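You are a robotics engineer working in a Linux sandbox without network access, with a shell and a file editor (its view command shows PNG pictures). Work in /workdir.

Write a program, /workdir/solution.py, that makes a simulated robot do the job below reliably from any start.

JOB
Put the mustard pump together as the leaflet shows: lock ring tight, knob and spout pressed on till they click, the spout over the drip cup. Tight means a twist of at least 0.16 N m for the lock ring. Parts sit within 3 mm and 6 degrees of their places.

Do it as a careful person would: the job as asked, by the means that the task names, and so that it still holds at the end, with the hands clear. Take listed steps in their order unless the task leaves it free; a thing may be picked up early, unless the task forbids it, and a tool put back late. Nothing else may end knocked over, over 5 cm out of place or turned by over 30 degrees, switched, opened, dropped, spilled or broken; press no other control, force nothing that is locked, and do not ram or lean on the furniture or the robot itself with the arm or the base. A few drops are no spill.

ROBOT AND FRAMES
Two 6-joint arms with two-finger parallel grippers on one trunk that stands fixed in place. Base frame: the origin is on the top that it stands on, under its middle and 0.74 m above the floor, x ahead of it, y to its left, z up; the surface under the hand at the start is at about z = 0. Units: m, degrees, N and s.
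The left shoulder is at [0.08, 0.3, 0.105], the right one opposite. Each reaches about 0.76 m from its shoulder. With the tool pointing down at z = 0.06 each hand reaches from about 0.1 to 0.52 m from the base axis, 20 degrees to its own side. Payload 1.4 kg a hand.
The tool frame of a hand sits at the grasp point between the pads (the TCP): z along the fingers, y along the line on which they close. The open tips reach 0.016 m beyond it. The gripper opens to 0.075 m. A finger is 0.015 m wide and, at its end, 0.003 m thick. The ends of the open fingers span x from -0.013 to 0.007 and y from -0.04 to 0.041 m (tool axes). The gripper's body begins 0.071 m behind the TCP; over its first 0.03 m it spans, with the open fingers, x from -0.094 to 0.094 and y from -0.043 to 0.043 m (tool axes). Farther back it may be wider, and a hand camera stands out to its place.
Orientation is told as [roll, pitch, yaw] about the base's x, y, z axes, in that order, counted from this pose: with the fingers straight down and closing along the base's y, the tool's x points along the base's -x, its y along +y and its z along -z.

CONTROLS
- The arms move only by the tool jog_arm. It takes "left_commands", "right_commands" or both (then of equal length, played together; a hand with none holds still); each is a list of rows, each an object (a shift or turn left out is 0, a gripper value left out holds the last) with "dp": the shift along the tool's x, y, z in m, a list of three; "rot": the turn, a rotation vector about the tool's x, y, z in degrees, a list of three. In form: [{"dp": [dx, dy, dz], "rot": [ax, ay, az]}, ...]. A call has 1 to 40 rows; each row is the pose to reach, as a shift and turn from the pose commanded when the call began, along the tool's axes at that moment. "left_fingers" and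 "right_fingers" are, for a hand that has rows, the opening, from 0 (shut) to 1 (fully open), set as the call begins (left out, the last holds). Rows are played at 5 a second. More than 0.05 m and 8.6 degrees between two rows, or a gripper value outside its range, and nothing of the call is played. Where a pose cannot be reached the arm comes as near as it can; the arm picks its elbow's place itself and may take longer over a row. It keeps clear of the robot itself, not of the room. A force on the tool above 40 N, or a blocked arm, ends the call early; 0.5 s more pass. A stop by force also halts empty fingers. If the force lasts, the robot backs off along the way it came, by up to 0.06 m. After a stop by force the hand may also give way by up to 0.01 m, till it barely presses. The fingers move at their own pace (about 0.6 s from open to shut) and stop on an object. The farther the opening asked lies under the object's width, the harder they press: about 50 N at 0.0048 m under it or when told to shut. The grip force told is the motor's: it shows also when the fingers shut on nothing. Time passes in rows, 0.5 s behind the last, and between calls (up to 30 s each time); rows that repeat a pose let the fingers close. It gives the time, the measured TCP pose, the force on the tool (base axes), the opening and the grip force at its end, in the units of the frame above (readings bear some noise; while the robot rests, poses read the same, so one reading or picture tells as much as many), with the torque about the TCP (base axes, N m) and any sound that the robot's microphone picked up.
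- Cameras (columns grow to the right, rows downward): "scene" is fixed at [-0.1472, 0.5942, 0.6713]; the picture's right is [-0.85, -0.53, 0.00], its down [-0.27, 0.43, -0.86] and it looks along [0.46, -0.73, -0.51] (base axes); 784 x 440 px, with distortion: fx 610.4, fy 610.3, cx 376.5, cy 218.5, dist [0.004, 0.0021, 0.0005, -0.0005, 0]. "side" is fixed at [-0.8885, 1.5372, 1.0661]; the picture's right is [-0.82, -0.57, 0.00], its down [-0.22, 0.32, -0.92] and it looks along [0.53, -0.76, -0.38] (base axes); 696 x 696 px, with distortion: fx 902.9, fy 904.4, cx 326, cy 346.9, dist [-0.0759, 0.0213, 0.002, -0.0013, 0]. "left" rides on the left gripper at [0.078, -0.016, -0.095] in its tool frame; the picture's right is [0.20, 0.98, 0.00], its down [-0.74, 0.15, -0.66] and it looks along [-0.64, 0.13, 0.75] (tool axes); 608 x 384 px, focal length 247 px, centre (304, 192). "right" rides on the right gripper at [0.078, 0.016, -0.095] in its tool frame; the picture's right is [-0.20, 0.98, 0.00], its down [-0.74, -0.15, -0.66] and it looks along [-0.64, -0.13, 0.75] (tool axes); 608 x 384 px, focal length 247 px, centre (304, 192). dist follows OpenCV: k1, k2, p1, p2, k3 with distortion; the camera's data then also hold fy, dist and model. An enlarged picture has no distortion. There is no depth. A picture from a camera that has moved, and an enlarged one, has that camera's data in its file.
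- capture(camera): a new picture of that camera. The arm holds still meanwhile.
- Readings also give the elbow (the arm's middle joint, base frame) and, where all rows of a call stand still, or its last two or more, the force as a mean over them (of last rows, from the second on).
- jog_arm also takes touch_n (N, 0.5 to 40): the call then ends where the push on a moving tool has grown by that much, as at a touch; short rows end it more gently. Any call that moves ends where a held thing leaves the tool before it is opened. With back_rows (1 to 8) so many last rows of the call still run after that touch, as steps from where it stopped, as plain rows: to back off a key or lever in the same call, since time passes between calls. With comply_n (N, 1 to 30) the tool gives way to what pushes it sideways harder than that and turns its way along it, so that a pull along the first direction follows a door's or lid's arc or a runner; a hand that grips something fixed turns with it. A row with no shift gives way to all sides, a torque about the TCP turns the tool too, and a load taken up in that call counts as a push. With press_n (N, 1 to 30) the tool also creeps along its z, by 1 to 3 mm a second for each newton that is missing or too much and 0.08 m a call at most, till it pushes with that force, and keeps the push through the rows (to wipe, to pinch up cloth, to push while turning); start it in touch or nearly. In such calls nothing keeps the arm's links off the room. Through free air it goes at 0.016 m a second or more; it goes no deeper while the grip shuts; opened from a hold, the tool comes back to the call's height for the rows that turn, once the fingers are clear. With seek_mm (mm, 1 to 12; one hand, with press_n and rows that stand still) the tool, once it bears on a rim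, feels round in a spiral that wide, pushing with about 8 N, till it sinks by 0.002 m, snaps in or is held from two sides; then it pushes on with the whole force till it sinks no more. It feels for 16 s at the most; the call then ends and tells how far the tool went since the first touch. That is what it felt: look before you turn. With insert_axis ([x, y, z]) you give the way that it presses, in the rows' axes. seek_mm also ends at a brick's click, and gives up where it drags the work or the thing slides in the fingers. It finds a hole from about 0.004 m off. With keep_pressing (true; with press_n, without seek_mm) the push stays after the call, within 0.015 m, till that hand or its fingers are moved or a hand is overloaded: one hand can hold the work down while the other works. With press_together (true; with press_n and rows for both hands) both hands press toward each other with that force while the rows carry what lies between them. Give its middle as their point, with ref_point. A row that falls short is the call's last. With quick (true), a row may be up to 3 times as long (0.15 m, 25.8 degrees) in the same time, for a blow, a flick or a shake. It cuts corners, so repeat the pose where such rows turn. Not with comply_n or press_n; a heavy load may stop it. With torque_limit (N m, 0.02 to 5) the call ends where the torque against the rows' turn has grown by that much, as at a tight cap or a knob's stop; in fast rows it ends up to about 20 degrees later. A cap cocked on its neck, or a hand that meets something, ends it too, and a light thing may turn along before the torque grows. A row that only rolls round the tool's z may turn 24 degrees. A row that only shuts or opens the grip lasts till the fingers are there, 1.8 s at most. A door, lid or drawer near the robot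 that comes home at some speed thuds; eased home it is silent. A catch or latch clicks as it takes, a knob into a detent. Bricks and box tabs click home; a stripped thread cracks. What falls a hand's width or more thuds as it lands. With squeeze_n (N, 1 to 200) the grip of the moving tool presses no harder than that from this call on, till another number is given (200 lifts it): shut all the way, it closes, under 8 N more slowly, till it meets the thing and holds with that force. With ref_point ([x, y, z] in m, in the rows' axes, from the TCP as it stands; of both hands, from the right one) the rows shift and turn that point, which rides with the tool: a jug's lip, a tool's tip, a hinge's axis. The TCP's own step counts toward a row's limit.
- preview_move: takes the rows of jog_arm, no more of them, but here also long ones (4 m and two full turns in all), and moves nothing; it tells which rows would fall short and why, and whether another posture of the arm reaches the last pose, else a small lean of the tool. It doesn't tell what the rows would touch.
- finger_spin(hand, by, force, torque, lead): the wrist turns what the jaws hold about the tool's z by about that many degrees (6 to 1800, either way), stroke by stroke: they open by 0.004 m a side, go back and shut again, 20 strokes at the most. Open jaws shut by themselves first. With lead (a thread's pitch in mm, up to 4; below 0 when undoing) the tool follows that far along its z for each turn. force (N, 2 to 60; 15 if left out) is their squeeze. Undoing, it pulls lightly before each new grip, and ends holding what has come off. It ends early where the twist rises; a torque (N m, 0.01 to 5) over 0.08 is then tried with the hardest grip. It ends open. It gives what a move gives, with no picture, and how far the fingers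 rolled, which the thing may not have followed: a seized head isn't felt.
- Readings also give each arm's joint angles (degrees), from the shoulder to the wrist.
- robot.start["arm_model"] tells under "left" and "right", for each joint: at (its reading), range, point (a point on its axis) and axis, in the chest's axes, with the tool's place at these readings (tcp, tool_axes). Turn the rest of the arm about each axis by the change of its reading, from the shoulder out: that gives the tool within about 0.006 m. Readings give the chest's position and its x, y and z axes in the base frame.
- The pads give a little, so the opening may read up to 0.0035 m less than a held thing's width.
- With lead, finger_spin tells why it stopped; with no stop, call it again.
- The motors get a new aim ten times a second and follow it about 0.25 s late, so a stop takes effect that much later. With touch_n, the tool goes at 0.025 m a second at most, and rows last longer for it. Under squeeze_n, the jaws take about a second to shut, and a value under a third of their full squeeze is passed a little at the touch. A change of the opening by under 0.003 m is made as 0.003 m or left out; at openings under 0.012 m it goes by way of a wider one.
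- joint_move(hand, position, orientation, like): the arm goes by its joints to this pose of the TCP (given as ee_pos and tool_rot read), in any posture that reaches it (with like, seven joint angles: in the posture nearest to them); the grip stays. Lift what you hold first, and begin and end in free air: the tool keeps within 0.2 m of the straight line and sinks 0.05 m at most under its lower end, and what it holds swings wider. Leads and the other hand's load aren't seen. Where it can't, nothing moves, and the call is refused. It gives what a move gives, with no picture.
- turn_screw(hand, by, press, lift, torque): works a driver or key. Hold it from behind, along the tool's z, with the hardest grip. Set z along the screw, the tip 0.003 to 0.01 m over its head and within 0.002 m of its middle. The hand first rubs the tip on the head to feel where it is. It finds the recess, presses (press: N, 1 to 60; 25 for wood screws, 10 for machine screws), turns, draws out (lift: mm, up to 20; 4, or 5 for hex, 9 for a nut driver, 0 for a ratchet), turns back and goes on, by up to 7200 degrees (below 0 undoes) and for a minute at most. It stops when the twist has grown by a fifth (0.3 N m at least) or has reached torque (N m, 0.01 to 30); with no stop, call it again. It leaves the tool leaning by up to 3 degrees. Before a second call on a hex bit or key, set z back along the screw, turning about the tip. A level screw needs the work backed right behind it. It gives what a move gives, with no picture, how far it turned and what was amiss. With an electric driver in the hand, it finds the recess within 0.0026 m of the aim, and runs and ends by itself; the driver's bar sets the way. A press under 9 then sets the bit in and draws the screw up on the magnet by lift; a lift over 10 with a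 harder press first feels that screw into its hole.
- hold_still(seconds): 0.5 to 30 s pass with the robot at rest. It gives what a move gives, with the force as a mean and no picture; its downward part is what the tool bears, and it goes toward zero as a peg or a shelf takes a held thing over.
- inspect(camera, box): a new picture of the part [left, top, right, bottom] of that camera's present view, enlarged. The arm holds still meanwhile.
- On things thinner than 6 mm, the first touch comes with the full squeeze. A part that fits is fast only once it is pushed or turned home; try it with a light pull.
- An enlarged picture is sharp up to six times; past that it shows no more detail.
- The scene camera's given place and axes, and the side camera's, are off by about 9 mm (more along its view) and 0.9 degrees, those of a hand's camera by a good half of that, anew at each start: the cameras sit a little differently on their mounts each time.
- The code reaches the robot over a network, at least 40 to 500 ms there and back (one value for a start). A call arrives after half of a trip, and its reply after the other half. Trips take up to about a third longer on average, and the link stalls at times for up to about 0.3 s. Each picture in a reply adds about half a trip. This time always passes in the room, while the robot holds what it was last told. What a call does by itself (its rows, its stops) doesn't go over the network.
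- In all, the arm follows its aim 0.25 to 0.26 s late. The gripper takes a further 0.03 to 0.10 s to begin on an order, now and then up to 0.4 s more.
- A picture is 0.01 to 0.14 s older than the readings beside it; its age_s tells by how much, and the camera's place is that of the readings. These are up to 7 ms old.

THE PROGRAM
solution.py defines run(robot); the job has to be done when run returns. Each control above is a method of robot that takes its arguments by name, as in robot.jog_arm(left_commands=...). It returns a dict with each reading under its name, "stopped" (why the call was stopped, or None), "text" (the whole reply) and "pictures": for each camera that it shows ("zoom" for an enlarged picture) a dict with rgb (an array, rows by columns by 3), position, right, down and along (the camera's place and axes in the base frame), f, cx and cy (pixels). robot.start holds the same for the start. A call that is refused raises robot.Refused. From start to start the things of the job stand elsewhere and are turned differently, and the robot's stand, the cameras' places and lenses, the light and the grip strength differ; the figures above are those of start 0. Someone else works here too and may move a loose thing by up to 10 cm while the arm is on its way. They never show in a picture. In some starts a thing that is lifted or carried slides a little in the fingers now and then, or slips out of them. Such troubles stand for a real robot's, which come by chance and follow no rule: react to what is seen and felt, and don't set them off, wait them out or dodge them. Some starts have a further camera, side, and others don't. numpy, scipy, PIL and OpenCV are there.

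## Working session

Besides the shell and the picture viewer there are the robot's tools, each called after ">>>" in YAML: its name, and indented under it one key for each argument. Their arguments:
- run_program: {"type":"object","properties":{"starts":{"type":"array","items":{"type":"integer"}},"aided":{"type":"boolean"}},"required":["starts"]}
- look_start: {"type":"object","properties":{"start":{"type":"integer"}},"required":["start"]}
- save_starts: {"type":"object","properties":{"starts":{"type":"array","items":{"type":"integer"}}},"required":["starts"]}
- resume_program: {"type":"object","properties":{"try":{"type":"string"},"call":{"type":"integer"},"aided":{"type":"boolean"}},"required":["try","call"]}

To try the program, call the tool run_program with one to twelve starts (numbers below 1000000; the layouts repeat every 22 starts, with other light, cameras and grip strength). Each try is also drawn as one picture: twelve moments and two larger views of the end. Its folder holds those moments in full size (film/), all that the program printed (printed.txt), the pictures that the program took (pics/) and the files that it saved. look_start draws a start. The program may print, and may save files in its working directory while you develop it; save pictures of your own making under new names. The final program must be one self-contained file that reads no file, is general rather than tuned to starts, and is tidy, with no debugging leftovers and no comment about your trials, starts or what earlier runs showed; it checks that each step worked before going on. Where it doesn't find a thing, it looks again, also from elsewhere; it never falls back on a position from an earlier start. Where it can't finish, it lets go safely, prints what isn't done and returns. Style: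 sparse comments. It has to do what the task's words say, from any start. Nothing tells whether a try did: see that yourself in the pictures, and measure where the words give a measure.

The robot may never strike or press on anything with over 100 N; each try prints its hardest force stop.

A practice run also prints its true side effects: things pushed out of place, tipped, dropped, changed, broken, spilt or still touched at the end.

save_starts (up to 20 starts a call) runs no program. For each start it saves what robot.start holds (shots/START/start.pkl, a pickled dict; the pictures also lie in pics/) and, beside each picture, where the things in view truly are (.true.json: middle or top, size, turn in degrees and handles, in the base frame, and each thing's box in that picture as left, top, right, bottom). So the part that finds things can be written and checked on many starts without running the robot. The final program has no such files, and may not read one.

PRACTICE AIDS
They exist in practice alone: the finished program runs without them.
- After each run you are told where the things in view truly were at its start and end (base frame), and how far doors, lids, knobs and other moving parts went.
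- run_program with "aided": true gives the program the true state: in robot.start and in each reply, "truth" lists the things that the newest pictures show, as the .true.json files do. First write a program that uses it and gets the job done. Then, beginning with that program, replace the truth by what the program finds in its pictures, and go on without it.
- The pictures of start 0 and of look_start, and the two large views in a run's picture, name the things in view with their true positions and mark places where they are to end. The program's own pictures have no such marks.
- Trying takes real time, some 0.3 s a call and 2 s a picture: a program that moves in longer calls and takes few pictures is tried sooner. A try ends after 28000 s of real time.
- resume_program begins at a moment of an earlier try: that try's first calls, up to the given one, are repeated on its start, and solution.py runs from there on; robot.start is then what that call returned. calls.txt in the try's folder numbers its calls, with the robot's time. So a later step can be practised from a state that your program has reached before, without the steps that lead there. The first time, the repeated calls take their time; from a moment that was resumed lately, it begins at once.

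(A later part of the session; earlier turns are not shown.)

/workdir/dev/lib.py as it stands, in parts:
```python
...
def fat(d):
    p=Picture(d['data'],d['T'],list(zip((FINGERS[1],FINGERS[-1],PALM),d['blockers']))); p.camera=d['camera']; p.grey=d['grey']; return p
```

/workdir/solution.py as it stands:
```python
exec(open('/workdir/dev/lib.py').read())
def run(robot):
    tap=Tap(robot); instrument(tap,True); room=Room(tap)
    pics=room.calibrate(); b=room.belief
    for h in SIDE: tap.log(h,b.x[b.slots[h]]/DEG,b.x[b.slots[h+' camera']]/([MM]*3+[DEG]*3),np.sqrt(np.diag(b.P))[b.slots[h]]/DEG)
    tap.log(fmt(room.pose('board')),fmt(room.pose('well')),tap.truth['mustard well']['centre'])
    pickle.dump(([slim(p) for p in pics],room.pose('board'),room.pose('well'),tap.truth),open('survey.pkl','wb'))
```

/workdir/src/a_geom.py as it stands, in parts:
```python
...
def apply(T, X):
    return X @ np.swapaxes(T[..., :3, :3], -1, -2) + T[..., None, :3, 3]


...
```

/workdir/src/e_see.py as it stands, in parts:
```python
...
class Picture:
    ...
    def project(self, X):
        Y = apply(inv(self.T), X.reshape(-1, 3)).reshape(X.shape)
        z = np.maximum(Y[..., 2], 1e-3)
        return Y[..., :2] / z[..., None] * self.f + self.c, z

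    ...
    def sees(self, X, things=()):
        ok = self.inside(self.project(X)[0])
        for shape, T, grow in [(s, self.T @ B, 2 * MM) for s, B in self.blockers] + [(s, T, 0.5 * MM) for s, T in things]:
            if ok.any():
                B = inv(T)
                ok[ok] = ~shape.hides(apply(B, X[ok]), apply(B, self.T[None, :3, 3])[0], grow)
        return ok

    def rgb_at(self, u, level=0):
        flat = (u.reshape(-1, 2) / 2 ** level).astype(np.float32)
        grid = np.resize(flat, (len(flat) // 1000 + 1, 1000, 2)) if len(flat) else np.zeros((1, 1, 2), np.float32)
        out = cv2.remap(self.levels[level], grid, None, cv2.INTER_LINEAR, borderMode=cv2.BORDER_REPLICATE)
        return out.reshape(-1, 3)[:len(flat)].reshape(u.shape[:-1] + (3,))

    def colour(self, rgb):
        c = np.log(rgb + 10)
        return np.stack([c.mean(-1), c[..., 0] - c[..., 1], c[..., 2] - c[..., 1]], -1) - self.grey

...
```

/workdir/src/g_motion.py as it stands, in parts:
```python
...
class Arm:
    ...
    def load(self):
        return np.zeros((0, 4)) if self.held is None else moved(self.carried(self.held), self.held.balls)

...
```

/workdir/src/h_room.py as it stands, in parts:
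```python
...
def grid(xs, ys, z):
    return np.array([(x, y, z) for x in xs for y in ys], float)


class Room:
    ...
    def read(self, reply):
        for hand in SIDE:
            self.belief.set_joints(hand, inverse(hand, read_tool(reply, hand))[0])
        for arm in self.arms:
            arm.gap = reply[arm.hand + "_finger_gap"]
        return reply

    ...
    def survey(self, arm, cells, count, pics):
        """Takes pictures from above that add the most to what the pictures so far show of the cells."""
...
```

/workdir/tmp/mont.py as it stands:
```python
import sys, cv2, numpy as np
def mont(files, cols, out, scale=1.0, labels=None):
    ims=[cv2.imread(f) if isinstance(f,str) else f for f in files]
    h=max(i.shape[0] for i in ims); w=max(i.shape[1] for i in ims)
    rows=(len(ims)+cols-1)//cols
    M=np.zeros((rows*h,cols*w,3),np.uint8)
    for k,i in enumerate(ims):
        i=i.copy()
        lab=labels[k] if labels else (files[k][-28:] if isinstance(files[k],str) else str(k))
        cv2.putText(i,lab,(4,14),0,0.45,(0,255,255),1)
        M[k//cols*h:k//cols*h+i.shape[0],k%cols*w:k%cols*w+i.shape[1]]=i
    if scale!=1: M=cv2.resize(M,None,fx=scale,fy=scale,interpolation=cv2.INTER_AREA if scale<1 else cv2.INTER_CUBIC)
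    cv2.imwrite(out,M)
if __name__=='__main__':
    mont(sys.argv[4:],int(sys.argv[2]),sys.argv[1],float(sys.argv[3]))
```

```bash
cd /workdir; cat src/g_motion.py src/h_room.py dev/lib.py
```

```text
# ---------------------------------------------------------------- moving

STIFFNESS = np.array([80, 80, 80, 40, 10, 10])
FRICTION = np.array([0.25, 0.7, -0.85, 1.0, -0.55, 0.6]) * DEG
OPENING = 0.075
RAISED = np.array([0, -25, 85, 60, 90, 0]) * DEG


def shake(rows, first, last):
    """Alternating joint offsets that work the joints through their friction."""
    return (np.linspace(first, last, rows) * (-1) ** np.arange(rows))[:, None] * FRICTION


def read_tool(reply, hand):
    R = Rotation.from_euler("xyz", reply[hand + "_tool_rot"], degrees=True).as_matrix()
    return pose(R, np.array(reply[hand + "_ee_pos"])) @ DOWN


class Arm:
    def __init__(self, room, hand):
        self.room, self.hand, self.camera = room, hand, hand + " camera"
        self.aim, self.held, self.gap = self.q, None, OPENING

    @property
    def q(self):
        return self.room.belief.q[self.hand]

    @property
    def other(self):
        return next(arm for arm in self.room.arms if arm is not self)

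    def tool(self, q=None):
        return forward(self.hand, (self.q if q is None else q) + self.room.belief.joint_error(self.hand))

    def carried(self, name):
        """The pose in the tool's frame of something that rides on it."""
        return inv(self.tool()) @ self.room.belief.pose(name)

    def solve(self, T):
        """Joint angles for tool poses, and how far they keep from the arm's limits."""
        q, left = inverse(self.hand, T)
        q = q - self.room.belief.joint_error(self.hand)
        return q, np.minimum(np.minimum(q - LIMITS[0], LIMITS[1] - q).min(-1), (left - 0.004) * 8)

    def load(self):
        return np.zeros((0, 4)) if self.held is None else moved(self.carried(self.held), self.held.balls)

    def cloud(self, q=None):
        q = self.q if q is None else q
        hand = moved(self.tool(q), hand_balls(self.hand, self.gap, False))
        return Cloud(np.vstack([hand, arm_balls(self.hand, q)])), np.eye(4)

    def room_left(self, qs, things, gap=None, fine=False, load=np.zeros((0, 4))):
        """The least gap between the arm and the things, or the arm itself, at each set of joint angles."""
        gap, T = self.gap if gap is None else gap, self.tool(qs)
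        arm = arm_balls(self.hand, qs + self.room.belief.joint_error(self.hand))
        rough = moved(T, np.vstack([hand_balls(self.hand, gap, False), load]))
        own = (length(rough[:, ::2, None, :3] - arm[:, None, :6, :3]) - rough[:, ::2, None, 3]).min((1, 2)) - 0.035
        hand = moved(T, np.vstack([hand_balls(self.hand, gap), load])) if fine else rough
        return np.minimum(np.minimum(clearance(things, hand), clearance(things, arm)), own)

    def give(self, q, force, point=np.zeros(3), torque=np.zeros(3)):
        """How far the aim must lie from q for the soft joints to bear a force at a point of the tool."""
        return jacobian(self.hand, q, point).T @ np.r_[force, torque] / STIFFNESS

    def play(self, aims, **options):
        """Plays rows of joint angles. Gives the last reply."""
        if "fingers" in options:
            options[self.hand + "_fingers"] = float(np.clip(options.pop("fingers") / OPENING, 0, 1))
        for k in range(0, len(aims), 40):
            chunk = np.array(aims[k:k + 40])
            steps = untwist(inv(forward(self.hand, self.aim)) @ forward(self.hand, chunk))
            options[self.hand + "_commands"] = [{"dp": s[:3].tolist(), "rot": (s[3:] / DEG).tolist()} for s in steps]
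            reply = self.room.read(self.room.robot.jog_arm(**options))
            self.aim = self.q if reply["stopped"] else chunk[-1]
            if reply["stopped"]:
                break
        return reply

    def rows(self, corners, pace=1.0):
        """Evenly paced rows through the corners, from the present aim, that start and end gently."""
        way = [self.aim] + list(corners)
        fine = np.vstack([way[0]] + [np.linspace(a, b, 41)[1:] for a, b in zip(way, way[1:])])
        T = forward(self.hand, fine)
        step = untwist(inv(T[:-1]) @ T[1:])
        cost = np.max([length(step[:, :3]) / 0.04, length(step[:, 3:]) / (7.5 * DEG),
                       np.abs(np.diff(fine, axis=0)).max(1) / (9 * DEG)], axis=0)
        s = np.r_[0, np.cumsum(cost + 1e-9)] / pace
        n = int(s[-1]) + 3
        speed = np.minimum(np.minimum(np.arange(1, n + 1), np.arange(n, 0, -1)), 2.5)
        at = np.cumsum(speed) / speed.sum() * s[-1]
        return np.stack([np.interp(at, s, joint) for joint in fine.T], -1)

    def route(self, goal, things, gap):
        """Corners of a free way through the joints' space."""
        load, rng = self.load(), self.room.rng
        ends = np.array([self.q, goal])
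        tight = np.minimum(self.room_left(ends, things, gap, load=load) - 0.003, 0.025)

        def free(a, b):
            qs = np.linspace(a, b, int(np.abs(a - b).max() / (2.5 * DEG)) + 3)
            need = (tight + 0.08 * np.abs(qs[:, None] - ends).max(-1)).min(1).clip(None, 0.025)
            return (self.room_left(qs, things, gap, load=load) >= need).all()

        if free(*ends):
            return [goal]
        for count in (40, 120, 300):
            nodes = ends[0] + rng.choice([0, 0, 0.3, 0.5, 0.7, 1, 1], (count, 1)) * (ends[1] - ends[0])
            nodes[:, 1:4] += rng.uniform(0, 1, (count, 1)) ** 1.5 * (RAISED - nodes)[:, 1:4]
            nodes += rng.normal(size=nodes.shape) * rng.uniform(0, count / 8 * DEG, (count, 1))
            nodes = nodes.clip(LIMITS[0] + 4 * DEG, LIMITS[1] - 4 * DEG)
            nodes = np.vstack([ends, nodes[self.room_left(nodes, things, gap, load=load) > tight.min()]])
            W = cdist(nodes * [1, 1, 1, 0.7, 0.5, 0.4], nodes * [1, 1, 1, 0.7, 0.5, 0.4]) + 0.25
            W[0, 1] = W[1, 0] = 0
            checked = set()
            for _ in range(3 * count):
                before, way = shortest_path(W, "D", return_predecessors=True, indices=1)[1], [0]
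                if before[0] < 0:
                    break
                while way[-1] != 1:
                    way.append(before[way[-1]])
                for a, b in zip(way, way[1:]):
                    if (a, b) not in checked and not free(nodes[a], nodes[b]):
                        W[a, b] = W[b, a] = 0
                        break
                    checked.add((a, b))
                else:
                    return list(nodes[way[1:]])
        return None

    def travel(self, goal, fingers=None):
        """Goes to joint angles round whatever is in the way."""
        gap = self.gap if fingers is None else max(self.gap, fingers)
        corners = self.route(goal, self.room.things(self.held) + [self.other.cloud()], gap)
        if corners is None and self.other.held is None and not self.other.parked():
            self.other.park()
            corners = self.route(goal, self.room.things(self.held) + [self.other.cloud()], gap)
        if corners is None:
            raise Failed("no free way for the %s arm" % self.hand)
        rows = np.vstack([self.rows(corners, 0.75 if self.held else 1.0), [goal] * 3])
        self.check(self.play(rows, **({} if fingers is None else {"fingers": fingers})))

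    def check(self, reply):
        if reply["stopped"]:
            raise Failed("the %s arm was stopped: %s" % (self.hand, reply["stopped"]))

    def rest(self):
        return RAISED - np.array([40, 0, 0, 0, 0, 0]) * DEG

    def parked(self):
        return np.abs(self.q - self.rest()).max() < 6 * DEG

    def park(self):
        if not self.parked():
            self.travel(self.rest())

    def line(self, T, step=0.01):
        """Joint angles along a straight way of the tool from its aim to T."""
        start = self.tool(self.aim)
        d = untwist(inv(start) @ T)
        n = int(max(length(d[:3]), length(d[3:]) * 0.15) / step) + 1
        return self.solve(start @ twist(np.linspace(0, 1, n + 1)[1:, None] * d))[0].clip(*LIMITS)

    def glide(self, T, step=0.01, **options):
        qs = self.line(T, step)
        self.check(self.play(np.vstack([qs, qs[-1]]), **options))

    def settle(self, T, within=1.5 * MM, tries=3, step=0.008):
        """Brings the tool to rest at T. Gives how far off it is."""
        for _ in range(tries):
            qs = self.line(T, step)
            self.check(self.play(np.vstack([qs, qs[-1] + shake(10, 2.3, 0.8), qs[-1]])))
            self.aim = self.aim + 0.6 * (self.q - self.aim)
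            off = length(self.tool()[:3, 3] - T[:3, 3])
            if off < within:
                break
        return off


# ---------------------------------------------------------------- the room

def grid(xs, ys, z):
    return np.array([(x, y, z) for x in xs for y in ys], float)


class Room:
    """The robot, what it knows of its surroundings, and its ways of looking."""

    def __init__(self, robot):
        self.robot, self.belief, self.rng = robot, Belief(), np.random.default_rng(1)
        self.arms, self.mounts, self.lenses, self.greys, self.clutter = [], {}, {}, {}, []
        self.read(robot.start)
        self.arms = [Arm(self, hand) for hand in SIDE]
        for arm in self.arms:
            pic = self.lenses[arm.camera] = Picture(robot.start["pictures"][arm.hand])
            self.mounts[arm.camera] = inv(read_tool(robot.start, arm.hand)) @ pic.T
            self.belief.put(arm.camera, arm.hand, pic.T, spread((3.5, 3.5, 5.5), 0.35))
        pic = self.lenses["scene"] = Picture(robot.start["pictures"]["scene"])
        self.belief.put("scene", None, pic.T, spread((6, 6, 12), 0.6))

    def read(self, reply):
        for hand in SIDE:
            self.belief.set_joints(hand, inverse(hand, read_tool(reply, hand))[0])
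        for arm in self.arms:
            arm.gap = reply[arm.hand + "_finger_gap"]
        return reply

    def pose(self, name):
        return self.belief.pose(name)

    def shape(self, name):
        return {"board": BOARD, "well": WELL}.get(name) or name.shape

    def solids(self, *without):
        """The board, the well and the parts whose places are known."""
        return [(self.shape(name), self.pose(name)) for name in ["board", "well"] + PARTS
                if name in self.belief and name not in without]

    def things(self, *without):
        """Everything that an arm has to keep clear of."""
        behind = [(shape, self.pose("board")) for shape in (LEAFLET, WALL)] if "board" in self.belief else []
        return FIXTURES + behind + self.solids(*without) + self.clutter

    def screens(self, camera, *without):
        """Everything that may stand in a camera's view."""
        return self.solids(*without) + FIXTURES[1:] + [arm.cloud() for arm in self.arms if arm.camera != camera]

    def picture(self, camera, points=None):
        """A new picture, enlarged round the points if there are any."""
        name, lens = camera.split()[0], self.lenses[camera]
        if points is None:
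            data = self.robot.capture(camera=name)["pictures"][name]
        else:
            lens.T = self.pose(camera)
            u = lens.project(points)[0].clip(0, lens.size)
            half = np.minimum(np.maximum(np.ptp(u, axis=0) / lens.size, 1 / 6).max(), 1) * lens.size / 2
            middle = ((u.min(0) + u.max(0)) / 2).clip(half, lens.size - half)
            box = np.r_[middle - half, middle + half].round().astype(int).tolist()
            data = self.robot.inspect(camera=name, box=box)["pictures"]["zoom"]
        pic = Picture(data)
        pic.camera = camera
        for arm in self.arms:
            if arm.camera == camera:
                self.belief.set_joints(name, inverse(name, pic.told @ inv(self.mounts[camera]))[0])
                pic.blockers = self.blockers(arm, arm.gap)
        pic.T, pic.grey = self.pose(camera), self.greys.get(camera, pic.grey)
        return pic

    def blockers(self, arm, gap):
        B = inv(arm.carried(arm.camera))
        return [(FINGERS[side], B @ shift([0, side * gap / 2, 0])) for side in (1, -1)] + [(PALM, B)]

    def observe(self, pic, name, least=0.45, searches=1, without=()):
        """Fits a thing in a picture and, if it is really seen there, takes that in. Gives the fit."""
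        pic.T = self.pose(pic.camera)
        fit = fit_pose(self.shape(name), self.pose(name), [pic], self.belief.doubt(pic.camera, name),
                       self.screens(pic.camera, name, *without), searches=searches)
        fit.good = fit.score > least and fit.count > 20
        if fit.good:
            self.belief.absorb(pic.camera, name, inv(pic.T) @ fit.T, fit.info)
            pic.T = self.pose(pic.camera)
        return fit

    def sight_fingers(self, arm):
        """Finds how the camera sits on the hand, from the open fingers."""
        pic = self.picture(arm.camera, apply(arm.tool(), np.array([[0, 0.06, -0.03], [0, -0.06, -0.03], [0, 0, 0.04]])))
        pic.blockers = []
        fit = fit_pose(OPEN_FINGERS, arm.tool(), [pic], self.belief.doubt(arm.camera, arm.hand))
        if fit.score > 0.6:
            self.belief.absorb(arm.camera, arm.hand, inv(pic.T) @ fit.T, fit.info)
        return fit.score > 0.6

    def find_board(self, pics):
        """The board's rough place: where it is bluer than round it, with the yellow jar in its middle."""
        places = grid(np.arange(0.2, 0.52, 0.008), np.arange(-0.5, 0.5, 0.008), 0)
        inner = grid((-0.13, -0.07, 0, 0.07, 0.13), (-0.28, -0.22, -0.16, 0.16, 0.22, 0.28), 0.012)
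        outer = np.vstack([grid((-0.17, 0.17), np.linspace(-0.28, 0.28, 8), 0.005),
                           grid(np.linspace(-0.13, 0.13, 5), (-0.32, 0.32), 0.005)])
        jar = np.vstack([grid((-0.05, 0, 0.05), (-0.04, 0, 0.04), z) for z in (0.05, 0.13)])
        score = 0
        for pic in pics:
            colours = lambda X: pic.colour(pic.rgb_at(pic.project(places[:, None] + X)[0], 1))
            blue = lambda F: (F[..., 2] - F[..., 1] - np.median(F[..., 2] - F[..., 1])).clip(0, 0.4).mean(1)
            F = colours(jar)
            score = score + blue(colours(inner)) - blue(colours(outer)) + 0.3 * likeness(F, "yellow").mean(1)
        return shift(places[score.argmax()])

    def balance(self, pic):
        """Sets a picture's grey from the board's colour."""
        X = apply(self.pose("board"), grid(np.linspace(-0.14, 0.14, 15), np.linspace(-0.29, 0.29, 30), 0.012))
        X = X[pic.sees(X, self.screens(pic.camera, "board"))]
        if len(X) > 40:
            pic.grey = pic.grey + np.median(pic.colour(pic.rgb_at(pic.project(X)[0])), axis=0) - BOARD_COLOUR
            self.greys[pic.camera] = pic.grey

    def register(self, pic):
        """Sets a picture right by the well and the board. Tells whether either was seen."""
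        pic.T = self.pose(pic.camera)
        self.balance(pic)
        seen = [self.observe(pic, name, 0.4, 2).good for name in ("well", "board")]
        self.balance(pic)
        return any(seen)

    def high_views(self, arm, cells, count=250):
        """Random postures well above the table: joint angles, and how well each shows each cell."""
        q = self.rng.uniform(np.array([-70, -40, 45, 35, 45, -112]) * DEG, np.array([80, 45, 125, 84, 135, 112]) * DEG,
                             (40 * count, 6))
        C = arm.tool(q) @ arm.carried(arm.camera)
        Y = apply(inv(C), cells[:: len(cells) // 20 + 1])
        ahead = ((np.abs(Y[..., 0]) < Y[..., 2]) & (np.abs(Y[..., 1] / Y[..., 2] + 0.35) < 0.4)).mean(1)
        low = moved(arm.tool(q), hand_balls(arm.hand, OPENING, False))
        height = (low[..., 2] - low[..., 3]).min(1)
        keep = np.flatnonzero((ahead > 0.3) & (height > 0.19) & (height < 0.32))[:2 * count]
        keep = keep[arm.room_left(q[keep], self.things() + [arm.other.cloud()], OPENING) > 0.035][:count]
        lens, worth = self.lenses[arm.camera], []
        lens.blockers = self.blockers(arm, OPENING)
        for lens.T in C[keep]:
            ray = lens.T[:3, 3] - cells
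            worth.append(lens.sees(cells, self.solids("board")) * unit(ray)[:, 2] * 0.35 / length(ray).clip(0.3))
        return q[keep], C[keep, :3, 3], np.array(worth)

    def survey(self, arm, cells, count, pics):
        """Takes pictures from above that add the most to what the pictures so far show of the cells."""
        q, eyes, worth = self.high_views(arm, cells)
        if not len(q):
            return
        rays = unit(eyes[:, None] - cells)
        for _ in range(count):
            known = np.zeros(worth.shape)
            for pic in pics:
                alike = ramp((rays * unit(pic.T[:3, 3] - cells)).sum(-1), 0.5, 1)
                known += pic.sees(cells, self.solids("board")) * (0.3 + alike)
            gain = (worth * np.exp(-known)).sum(1)
            arm.travel(q[(gain * (1 - 0.05 * np.abs(q - arm.q).max(1))).argmax()], OPENING)
            pic = self.picture(arm.camera)
            if self.register(pic):
                pics.append(pic)

    def calibrate(self):
        """Raises the arms, finds the board and takes the first pictures of it."""
        for arm in self.arms:
            up = arm.solve(shift([0, 0, 0.07]) @ arm.tool())[0].clip(LIMITS[0], LIMITS[1] - 3 * DEG)
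            arm.check(arm.play(arm.rows([up, np.r_[up[0], RAISED[1:]], arm.rest()]), fingers=OPENING))
        scene = self.picture("scene", apply(self.lenses["scene"].T, np.array([[-1, -1, 0.1], [1, 1, 0.1]])))
        B = self.find_board([scene])
        self.belief.put("board", None, B, spread((20, 20, 0.3), (0.03, 0.03, 1.5)))
        self.belief.put("well", "board", B @ shift([0, 0, 0.012]), spread((2, 2, 0.1), (0.03, 0.03, 1)))
        pics = [scene] * self.register(scene)
        cells = apply(B, grid(np.linspace(-0.27, 0.18, 12), np.linspace(-0.42, 0.42, 22), 0.03))
        for arm in self.arms:
            self.sight_fingers(arm)
            self.survey(arm, cells, 5, pics)
            self.sight_fingers(arm)
            arm.park()
        return pics
import glob,sys,pickle,json,os,time
sys.path.insert(0,'/workdir/tmp')
from mont import mont
for _f in sorted(glob.glob('/workdir/src/*.py')): exec(compile(open(_f).read(),_f,'exec'))
np.set_printoptions(precision=2,suppress=True,linewidth=170)
def draw(pic,items,things=(),gamma=.8,scale=1,crop=None,pad=25):
    im=(255*(pic.levels[0][...,::-1]/255)**gamma).astype(np.uint8).copy()
    o=np.zeros(2); us=[outline_in(pic,s,T,things,700) for s,T in items]
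    if crop:
        U=np.vstack([u[0] for u in us])
        if len(U)<3: return np.zeros((crop,crop,3),np.uint8)
        c=(U.min(0)+U.max(0))/2; h=(U.max(0)-U.min(0)).max()/2+pad; scale=crop/2/h; o=c-h
    size=(crop,crop) if crop else tuple((pic.size*scale).astype(int))
    im=cv2.warpAffine(im,np.array([[scale,0,-o[0]*scale],[0,scale,-o[1]*scale]]),size,flags=cv2.INTER_CUBIC)
    for u,n,st,J in us:
        for p,s in zip((u-o)*scale,st): cv2.circle(im,(int(round(p[0])),int(round(p[1]))),1 if scale>1.5 else 0,(0,255,0) if s>=0 else (255,0,255),-1)
    return im
def fmt(T): 
    return '[%6.1f %6.1f %6.1f] yaw %6.1f lean %4.1f'%(*(T[:3,3]*1e3),heading(T)/DEG,lean(T)/DEG)
TN={'drip cup':'drip cup','lid':'pump lid','barrel':'pump barrel','ball':'valve ball','plunger':'pump plunger','lock ring':'lock ring','knob':'pump knob','spout':'pump spout','spring':'pump spring'}
class Tap:
    """dev wrapper of the robot: logs calls, keeps the newest truth"""
    def __init__(s,robot):
        s.robot=robot; s.start=robot.start; s.truth={t['name']:t for t in robot.start.get('truth',[])}; s.n=0; s.clock=0; s.last=robot.start
        s.Refused=robot.Refused; s.f=open('log.txt','w'); s.t0=time.process_time()
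    def log(s,*a): print('#%d t%.0f c%.0f'%(s.n,s.clock,time.process_time()-s.t0),*a,file=s.f,flush=True)
    def __getattr__(s,k):
        def call(**kw):
            r=getattr(s.robot,k)(**kw); s.n+=1
            for t in r.get('truth') or []: s.truth[t['name']]=t
            if 'clock' in r: s.clock=r['clock']; s.last=r
            if r.get('stopped'): s.log('STOPPED',r['stopped'])
            for key in r:
                if 'sound' in key or 'hear' in key: s.log('SOUND',key,r[key])
            return r
        return call
def instrument(tap,save=False):
    global fit_pose
    orig=Room.observe
    def observe(self,pic,name,*a,**k):
        T0=self.pose(name); fit=orig(self,pic,name,*a,**k); nm=getattr(name,'name',name); c=self.shape(name).centre
        tap.log('  obs',pic.camera[:5],nm,'score %.2f n %d'%(fit.score,fit.count),'' if fit.good else 'BAD','moved',(apply(fit.T,c[None])-apply(T0,c[None]))[0]*1e3,'%.1f deg'%(length(untwist(inv(T0)@fit.T)[3:])/DEG))
        if save: cv2.imwrite('o%03d_%s_%s.jpg'%(tap.n,pic.camera[0],nm.replace(' ','')),draw(pic,[(self.shape(name),self.pose(name))],self.screens(pic.camera,name,*k.get('without',())))[::(1 if pic.camera=='scene' else -1),::(1 if pic.camera=='scene' else -1)])
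        return fit
    Room.observe=observe
def slim(p): return dict(data=p.data,T=p.T,camera=p.camera,blockers=[B for s,B in p.blockers],grey=p.grey)
def fat(d):
    p=Picture(d['data'],d['T'],list(zip((FINGERS[1],FINGERS[-1],PALM),d['blockers']))); p.camera=d['camera']; p.grey=d['grey']; return p
```

```bash
cd /workdir; cat tmp/mont.py; python3 tmp/mont.py tmp/m.jpg 3 0.75 runs/013_start8/o003_s_well.jpg runs/013_start8/o006_l_well.jpg runs/013_start8/o008_l_board.jpg runs/013_start8/o010_l_board.jpg runs/013_start8/o012_l_well.jpg runs/013_start8/o014_l_board.jpg runs/013_start8/o019_r_board.jpg runs/013_start8/o021_r_well.jpg runs/013_start8/o023_r_board.jpg runs/013_start8/o025_r_board.jpg runs/013_start8/o027_r_board.jpg runs/013_start8/o003_s_board.jpg
```

```text
import sys, cv2, numpy as np
def mont(files, cols, out, scale=1.0, labels=None):
    ims=[cv2.imread(f) if isinstance(f,str) else f for f in files]
    h=max(i.shape[0] for i in ims); w=max(i.shape[1] for i in ims)
    rows=(len(ims)+cols-1)//cols
    M=np.zeros((rows*h,cols*w,3),np.uint8)
    for k,i in enumerate(ims):
        i=i.copy()
        lab=labels[k] if labels else (files[k][-28:] if isinstance(files[k],str) else str(k))
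        cv2.putText(i,lab,(4,14),0,0.45,(0,255,255),1)
        M[k//cols*h:k//cols*h+i.shape[0],k%cols*w:k%cols*w+i.shape[1]]=i
    if scale!=1: M=cv2.resize(M,None,fx=scale,fy=scale,interpolation=cv2.INTER_AREA if scale<1 else cv2.INTER_CUBIC)
    cv2.imwrite(out,M)
if __name__=='__main__':
    mont(sys.argv[4:],int(sys.argv[2]),sys.argv[1],float(sys.argv[3]))
```

View /workdir/tmp/m.jpg

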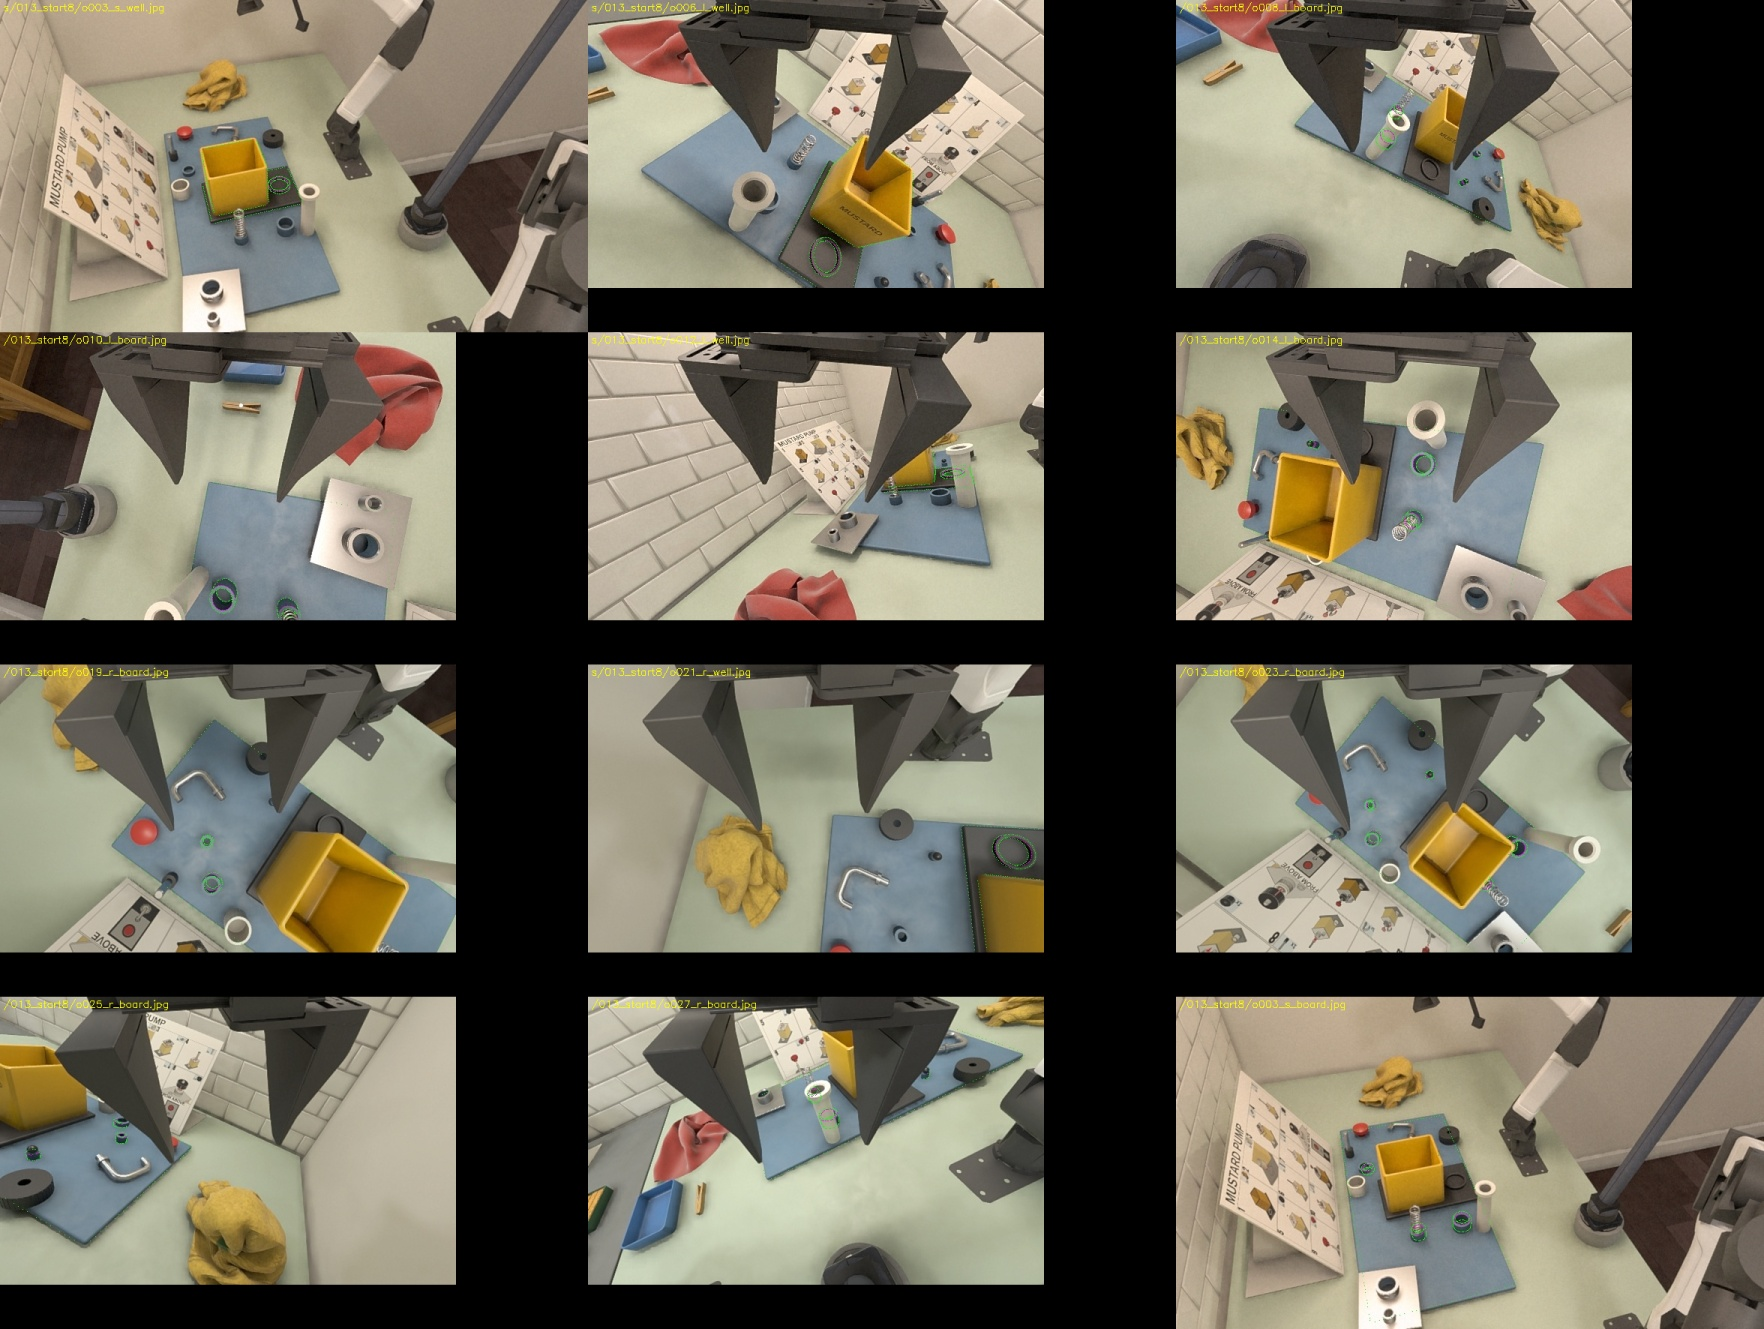

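```bash
cd /workdir; cat > tmp/a.py <<'E'
exec(open('/workdir/dev/lib.py').read())
pics,B,W,truth=pickle.load(open('runs/013_start8/survey.pkl','rb'))
for k,t in truth.items(): print(k,{a:b for a,b in t.items() if a not in('name','box','boxes')})
pics=[fat(d) for d in pics]
for p in pics:
    X=apply(B,grid(np.linspace(-0.14,0.14,15),np.linspace(-0.29,0.29,30),0.012)); X=X[p.sees(X,[(WELL,W)])]
    T=apply(B,np.vstack([grid((-0.2,-0.17),np.linspace(-0.29,0.29,30),0),grid(np.linspace(-0.14,0.14,15),(-.33,.33),0)])); T=T[p.sees(T,[(WELL,W)])]
    f=lambda X: np.median(p.colour(p.rgb_at(p.project(X)[0])),axis=0) if len(X)>5 else None
    print(p.camera,p.grey,len(X),f(X),len(T),f(T),p.T[:3,3],p.T[:3,2])
E
python3 tmp/a.py; cat runs/013_start8/calls.txt | head -40 | cut -c1-150
```

```text
drip cup {'centre': [0.5, -0.253, 0.028], 'size': [0.042, 0.042, 0.032], 'yaw': 50.0, 'tilt': 0, 'foot_top_z': [0.012, 0.044]}
pump lid {'centre': [0.474, 0.06, 0.029], 'size': [0.114, 0.134, 0.034], 'yaw': 174.0, 'tilt': 0, 'foot_top_z': [0.012, 0.046]}
pump barrel {'centre': [0.244, -0.065, 0.076], 'size': [0.042, 0.042, 0.128], 'yaw': -144.0, 'tilt': 0, 'foot_top_z': [0.012, 0.14]}
valve ball {'centre': [0.29, -0.32, 0.03], 'size': [0.014, 0.014, 0.014], 'yaw': 90.0, 'tilt': 0, 'foot_top_z': [0.023, 0.037]}
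pump spring {'centre': [0.39, -0.08, 0.057], 'size': [0.022, 0.021, 0.09], 'yaw': -90.0, 'tilt': 0, 'foot_top_z': [0.012, 0.102]}
pump plunger {'centre': [0.506, -0.386, 0.052], 'size': [0.023, 0.022, 0.08], 'yaw': 144.0, 'tilt': 0, 'foot_top_z': [0.012, 0.092]}
lock ring {'centre': [0.24, -0.385, 0.024], 'size': [0.056, 0.056, 0.023], 'yaw': 164.0, 'tilt': 0, 'foot_top_z': [0.012, 0.035]}
pump knob {'centre': [0.467, -0.467, 0.028], 'size': [0.042, 0.042, 0.031], 'yaw': -142.0, 'tilt': 0, 'foot_top_z': [0.012, 0.043]}
pump spout {'centre': [0.361, -0.442, 0.021], 'size': [0.022, 0.082, 0.078], 'yaw': -105.0, 'tilt': 95, 'foot_top_z': [0.007, 0.036]}
red napkin {'centre': [0.481, 0.276, 0.018], 'corners': [[0.355, 0.279, 0.002], [0.459, 0.161, 0.001], [0.558, 0.277, 0.019], [0.422, 0.384, 0.002]], 'top_z': 0.052, 'own_corners': [[0.499, 0.269, 0.008], [0.533, 0.195, 0.01], [0.459, 0.161, 0.001], [0.379, 0.378, 0.001]], 'lies_open': 0.33}
blue peg tin {'centre': [0.27, 0.34, 0.015], 'size': [0.09, 0.12, 0.03], 'yaw': -90.0, 'tilt': 0, 'foot_top_z': [0.0, 0.03]}
clothes peg {'centre': [0.26, 0.245, 0.006], 'size': [0.016, 0.072, 0.011], 'yaw': -90.0, 'tilt': 0, 'foot_top_z': [0.0, 0.011]}
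mustard well {'centre': [0.34, -0.207, 0.077], 'size': [0.13, 0.22, 0.13], 'yaw': -89.0, 'tilt': 0, 'foot_top_z': [0.012, 0.142]}
blue drying board {'centre': [0.375, -0.205, 0.019], 'size': [0.6, 0.3, 0.037], 'yaw': -90.0, 'tilt': 0, 'foot_top_z': [0.0, 0.037]}
green fry carton {'centre': [0.37, 0.54, 0.012], 'size': [0.054, 0.118, 0.024], 'yaw': -90.0, 'tilt': 0, 'foot_top_z': [0.0, 0.025]}
yellow t-shirt {'centre': [0.341, -0.682, 0.032], 'corners': [[0.241, -0.753, 0.004], [0.29, -0.783, 0.004], [0.458, -0.635, 0.008], [0.385, -0.583, 0.002]], 'top_z': 0.111, 'own_corners': [[0.345, -0.761, 0.001], [0.337, -0.689, 0.001], [0.439, -0.633, 0.001], [0.264, -0.737, 0.001]], 'lies_open': 0.21, 'neck': [0.363, -0.598, 0.005]}
red fry carton {'centre': [0.21, 0.54, 0.012], 'size': [0.054, 0.118, 0.024], 'yaw': -90.0, 'tilt': 0, 'foot_top_z': [0.0, 0.025]}
pump leaflet {'centre': [0.649, -0.239, 0.133], 'size': [0.42, 0.193, 0.265], 'yaw': -90.0, 'tilt': 0, 'foot_top_z': [0.0, 0.265]}
pizza box lid flap {'centre': [0.285, 0.625, 0.002], 'handles': [[0.285, 0.61, 0.002]], 'moves': 'turns', 'axis': [-1.0, 0.0, 0.0], 'pivot': [0.285, 0.647, 0.002], 'now': 0.0, 'shut_open': [90.0, 0.0]}
scene [ 5.2   0.16 -0.18] 327 [-0.44 -0.25  0.22] 84 [-0.2  -0.12 -0.04] [0.46 0.56 0.82] [-0.2  -0.72 -0.67]
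left camera [ 5.31  0.12 -0.14] 228 [-0.44 -0.25  0.22] 40 [-0.23 -0.11 -0.06] [ 0.17 -0.08  0.33] [ 0.69 -0.03 -0.72]
left camera [ 5.24  0.12 -0.14] 237 [-0.45 -0.25  0.22] 79 [-0.11 -0.11 -0.06] [ 0.02 -0.01  0.35] [ 0.63 -0.26 -0.73]
left camera [ 5.35  0.15 -0.15] 144 [-0.45 -0.25  0.22] 38 [-0.19 -0.14 -0.02] [0.32 0.08 0.34] [-0.19  0.1  -0.98]
left camera [ 5.31  0.12 -0.15] 223 [-0.45 -0.25  0.22] 80 [-0.15 -0.11 -0.05] [0.24 0.38 0.27] [ 0.62 -0.74 -0.25]
left camera [ 5.33  0.14 -0.15] 265 [-0.43 -0.25  0.22] 54 [-0.21 -0.13 -0.05] [ 0.3  -0.02  0.34] [ 0.05 -0.28 -0.96]
right camera [ 5.23  0.09 -0.14] 225 [-0.45 -0.25  0.22] 57 [-0.17 -0.14 -0.04] [ 0.4  -0.38  0.35] [-0.13  0.   -0.99]
right camera [ 5.27  0.1  -0.14] 132 [-0.45 -0.25  0.22] 46 [-0.16 -0.14 -0.03] [ 0.32 -0.46  0.38] [-0.25 -0.2  -0.95]
right camera [ 5.27  0.09 -0.13] 306 [-0.45 -0.25  0.22] 56 [-0.17 -0.13 -0.04] [ 0.37 -0.33  0.41] [ 0.03  0.05 -1.  ]
right camera [ 5.26  0.07 -0.13] 143 [-0.45 -0.25  0.22] 23 [-0.12 -0.11 -0.05] [ 0.13 -0.64  0.3 ] [ 0.86  0.12 -0.49]
right camera [ 5.38  0.08 -0.13] 229 [-0.45 -0.25  0.22] 70 [-0.14 -0.11 -0.05] [ 0.   -0.03  0.31] [ 0.65 -0.01 -0.76]
1 4.0 s jog_arm
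2 7.6 s jog_arm
3 7.7 s inspect
4 8.1 s inspect
5 13.3 s jog_arm
6 13.4 s capture
7 16.2 s jog_arm
8 16.3 s capture
9 20.7 s jog_arm
10 20.7 s capture
11 27.4 s jog_arm
12 27.5 s capture
13 32.3 s jog_arm
14 32.4 s capture
15 32.6 s inspect
16 39.9 s jog_arm
17 39.9 s inspect
18 45.3 s jog_arm
19 45.4 s capture
20 48.4 s jog_arm
21 48.4 s capture
22 51.3 s jog_arm
23 51.4 s capture
24 58.0 s jog_arm
25 58.0 s capture
26 64.0 s jog_arm
27 64.0 s capture
28 64.2 s inspect
29 69.0 s jog_arm
```

```bash
cd /workdir; cat runs/012_start8/solution.py | head -70; cat runs/012_start8/printed.txt | head -40 | cut -c1-200
```

```text
exec(open('/workdir/dev/lib.py').read())
def run(robot):
    r=robot.start; rng=np.random.default_rng(0)
    rd=lambda r,h: pose(Rotation.from_euler('xyz',r[h+'_tool_rot'],degrees=True).as_matrix(),r[h+'_ee_pos'])@DOWN
    Q={h:inverse(h,rd(r,h))[0] for h in SIDE}; log=[]; st=[]
    def play(h,qs,**k):
        nonlocal r
        for i in range(0,len(qs),40):
            E=[untwist(inv(forward(h,Q[h]))@forward(h,q)) for q in qs[i:i+40]]; Q[h]=qs[i:i+40][-1]
            r=robot.jog_arm(**{h+'_commands':[{'dp':list(e[:3]),'rot':list(e[3:]/DEG)} for e in E]},**k)
            if r['stopped']: print(r['stopped'])
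    def go(h,q1,**k): play(h,list(np.linspace(Q[h],q1,int(np.degrees(abs(q1-Q[h]).sum())/7.5)+2))[1:]+[q1]*3,**k)
    for h in SIDE:
        go(h,np.r_[Q[h][0],np.radians([-10,95,65,90,0])])
        go(h,np.radians([0,0,95,65,90,0]))
        for g in (0,.3,.6,1):
            play(h,[Q[h]]*5,**{h+'_fingers':g})
            log.append((h,{k:v for k,v in r.items() if k not in('pictures','truth')},robot.inspect(camera=h,box=[170,130,450,307])['pictures']['zoom']))
    h='right'; q0=Q[h]
    for k in range(16):
        go(h,q0+rng.normal(0,.03,6)); st.append((Q[h],inverse(h,rd(r,h))[0],r[h+'_mean force'],r[h+'_torque']))
    pickle.dump((log,st),open('log.pkl','wb'))
```

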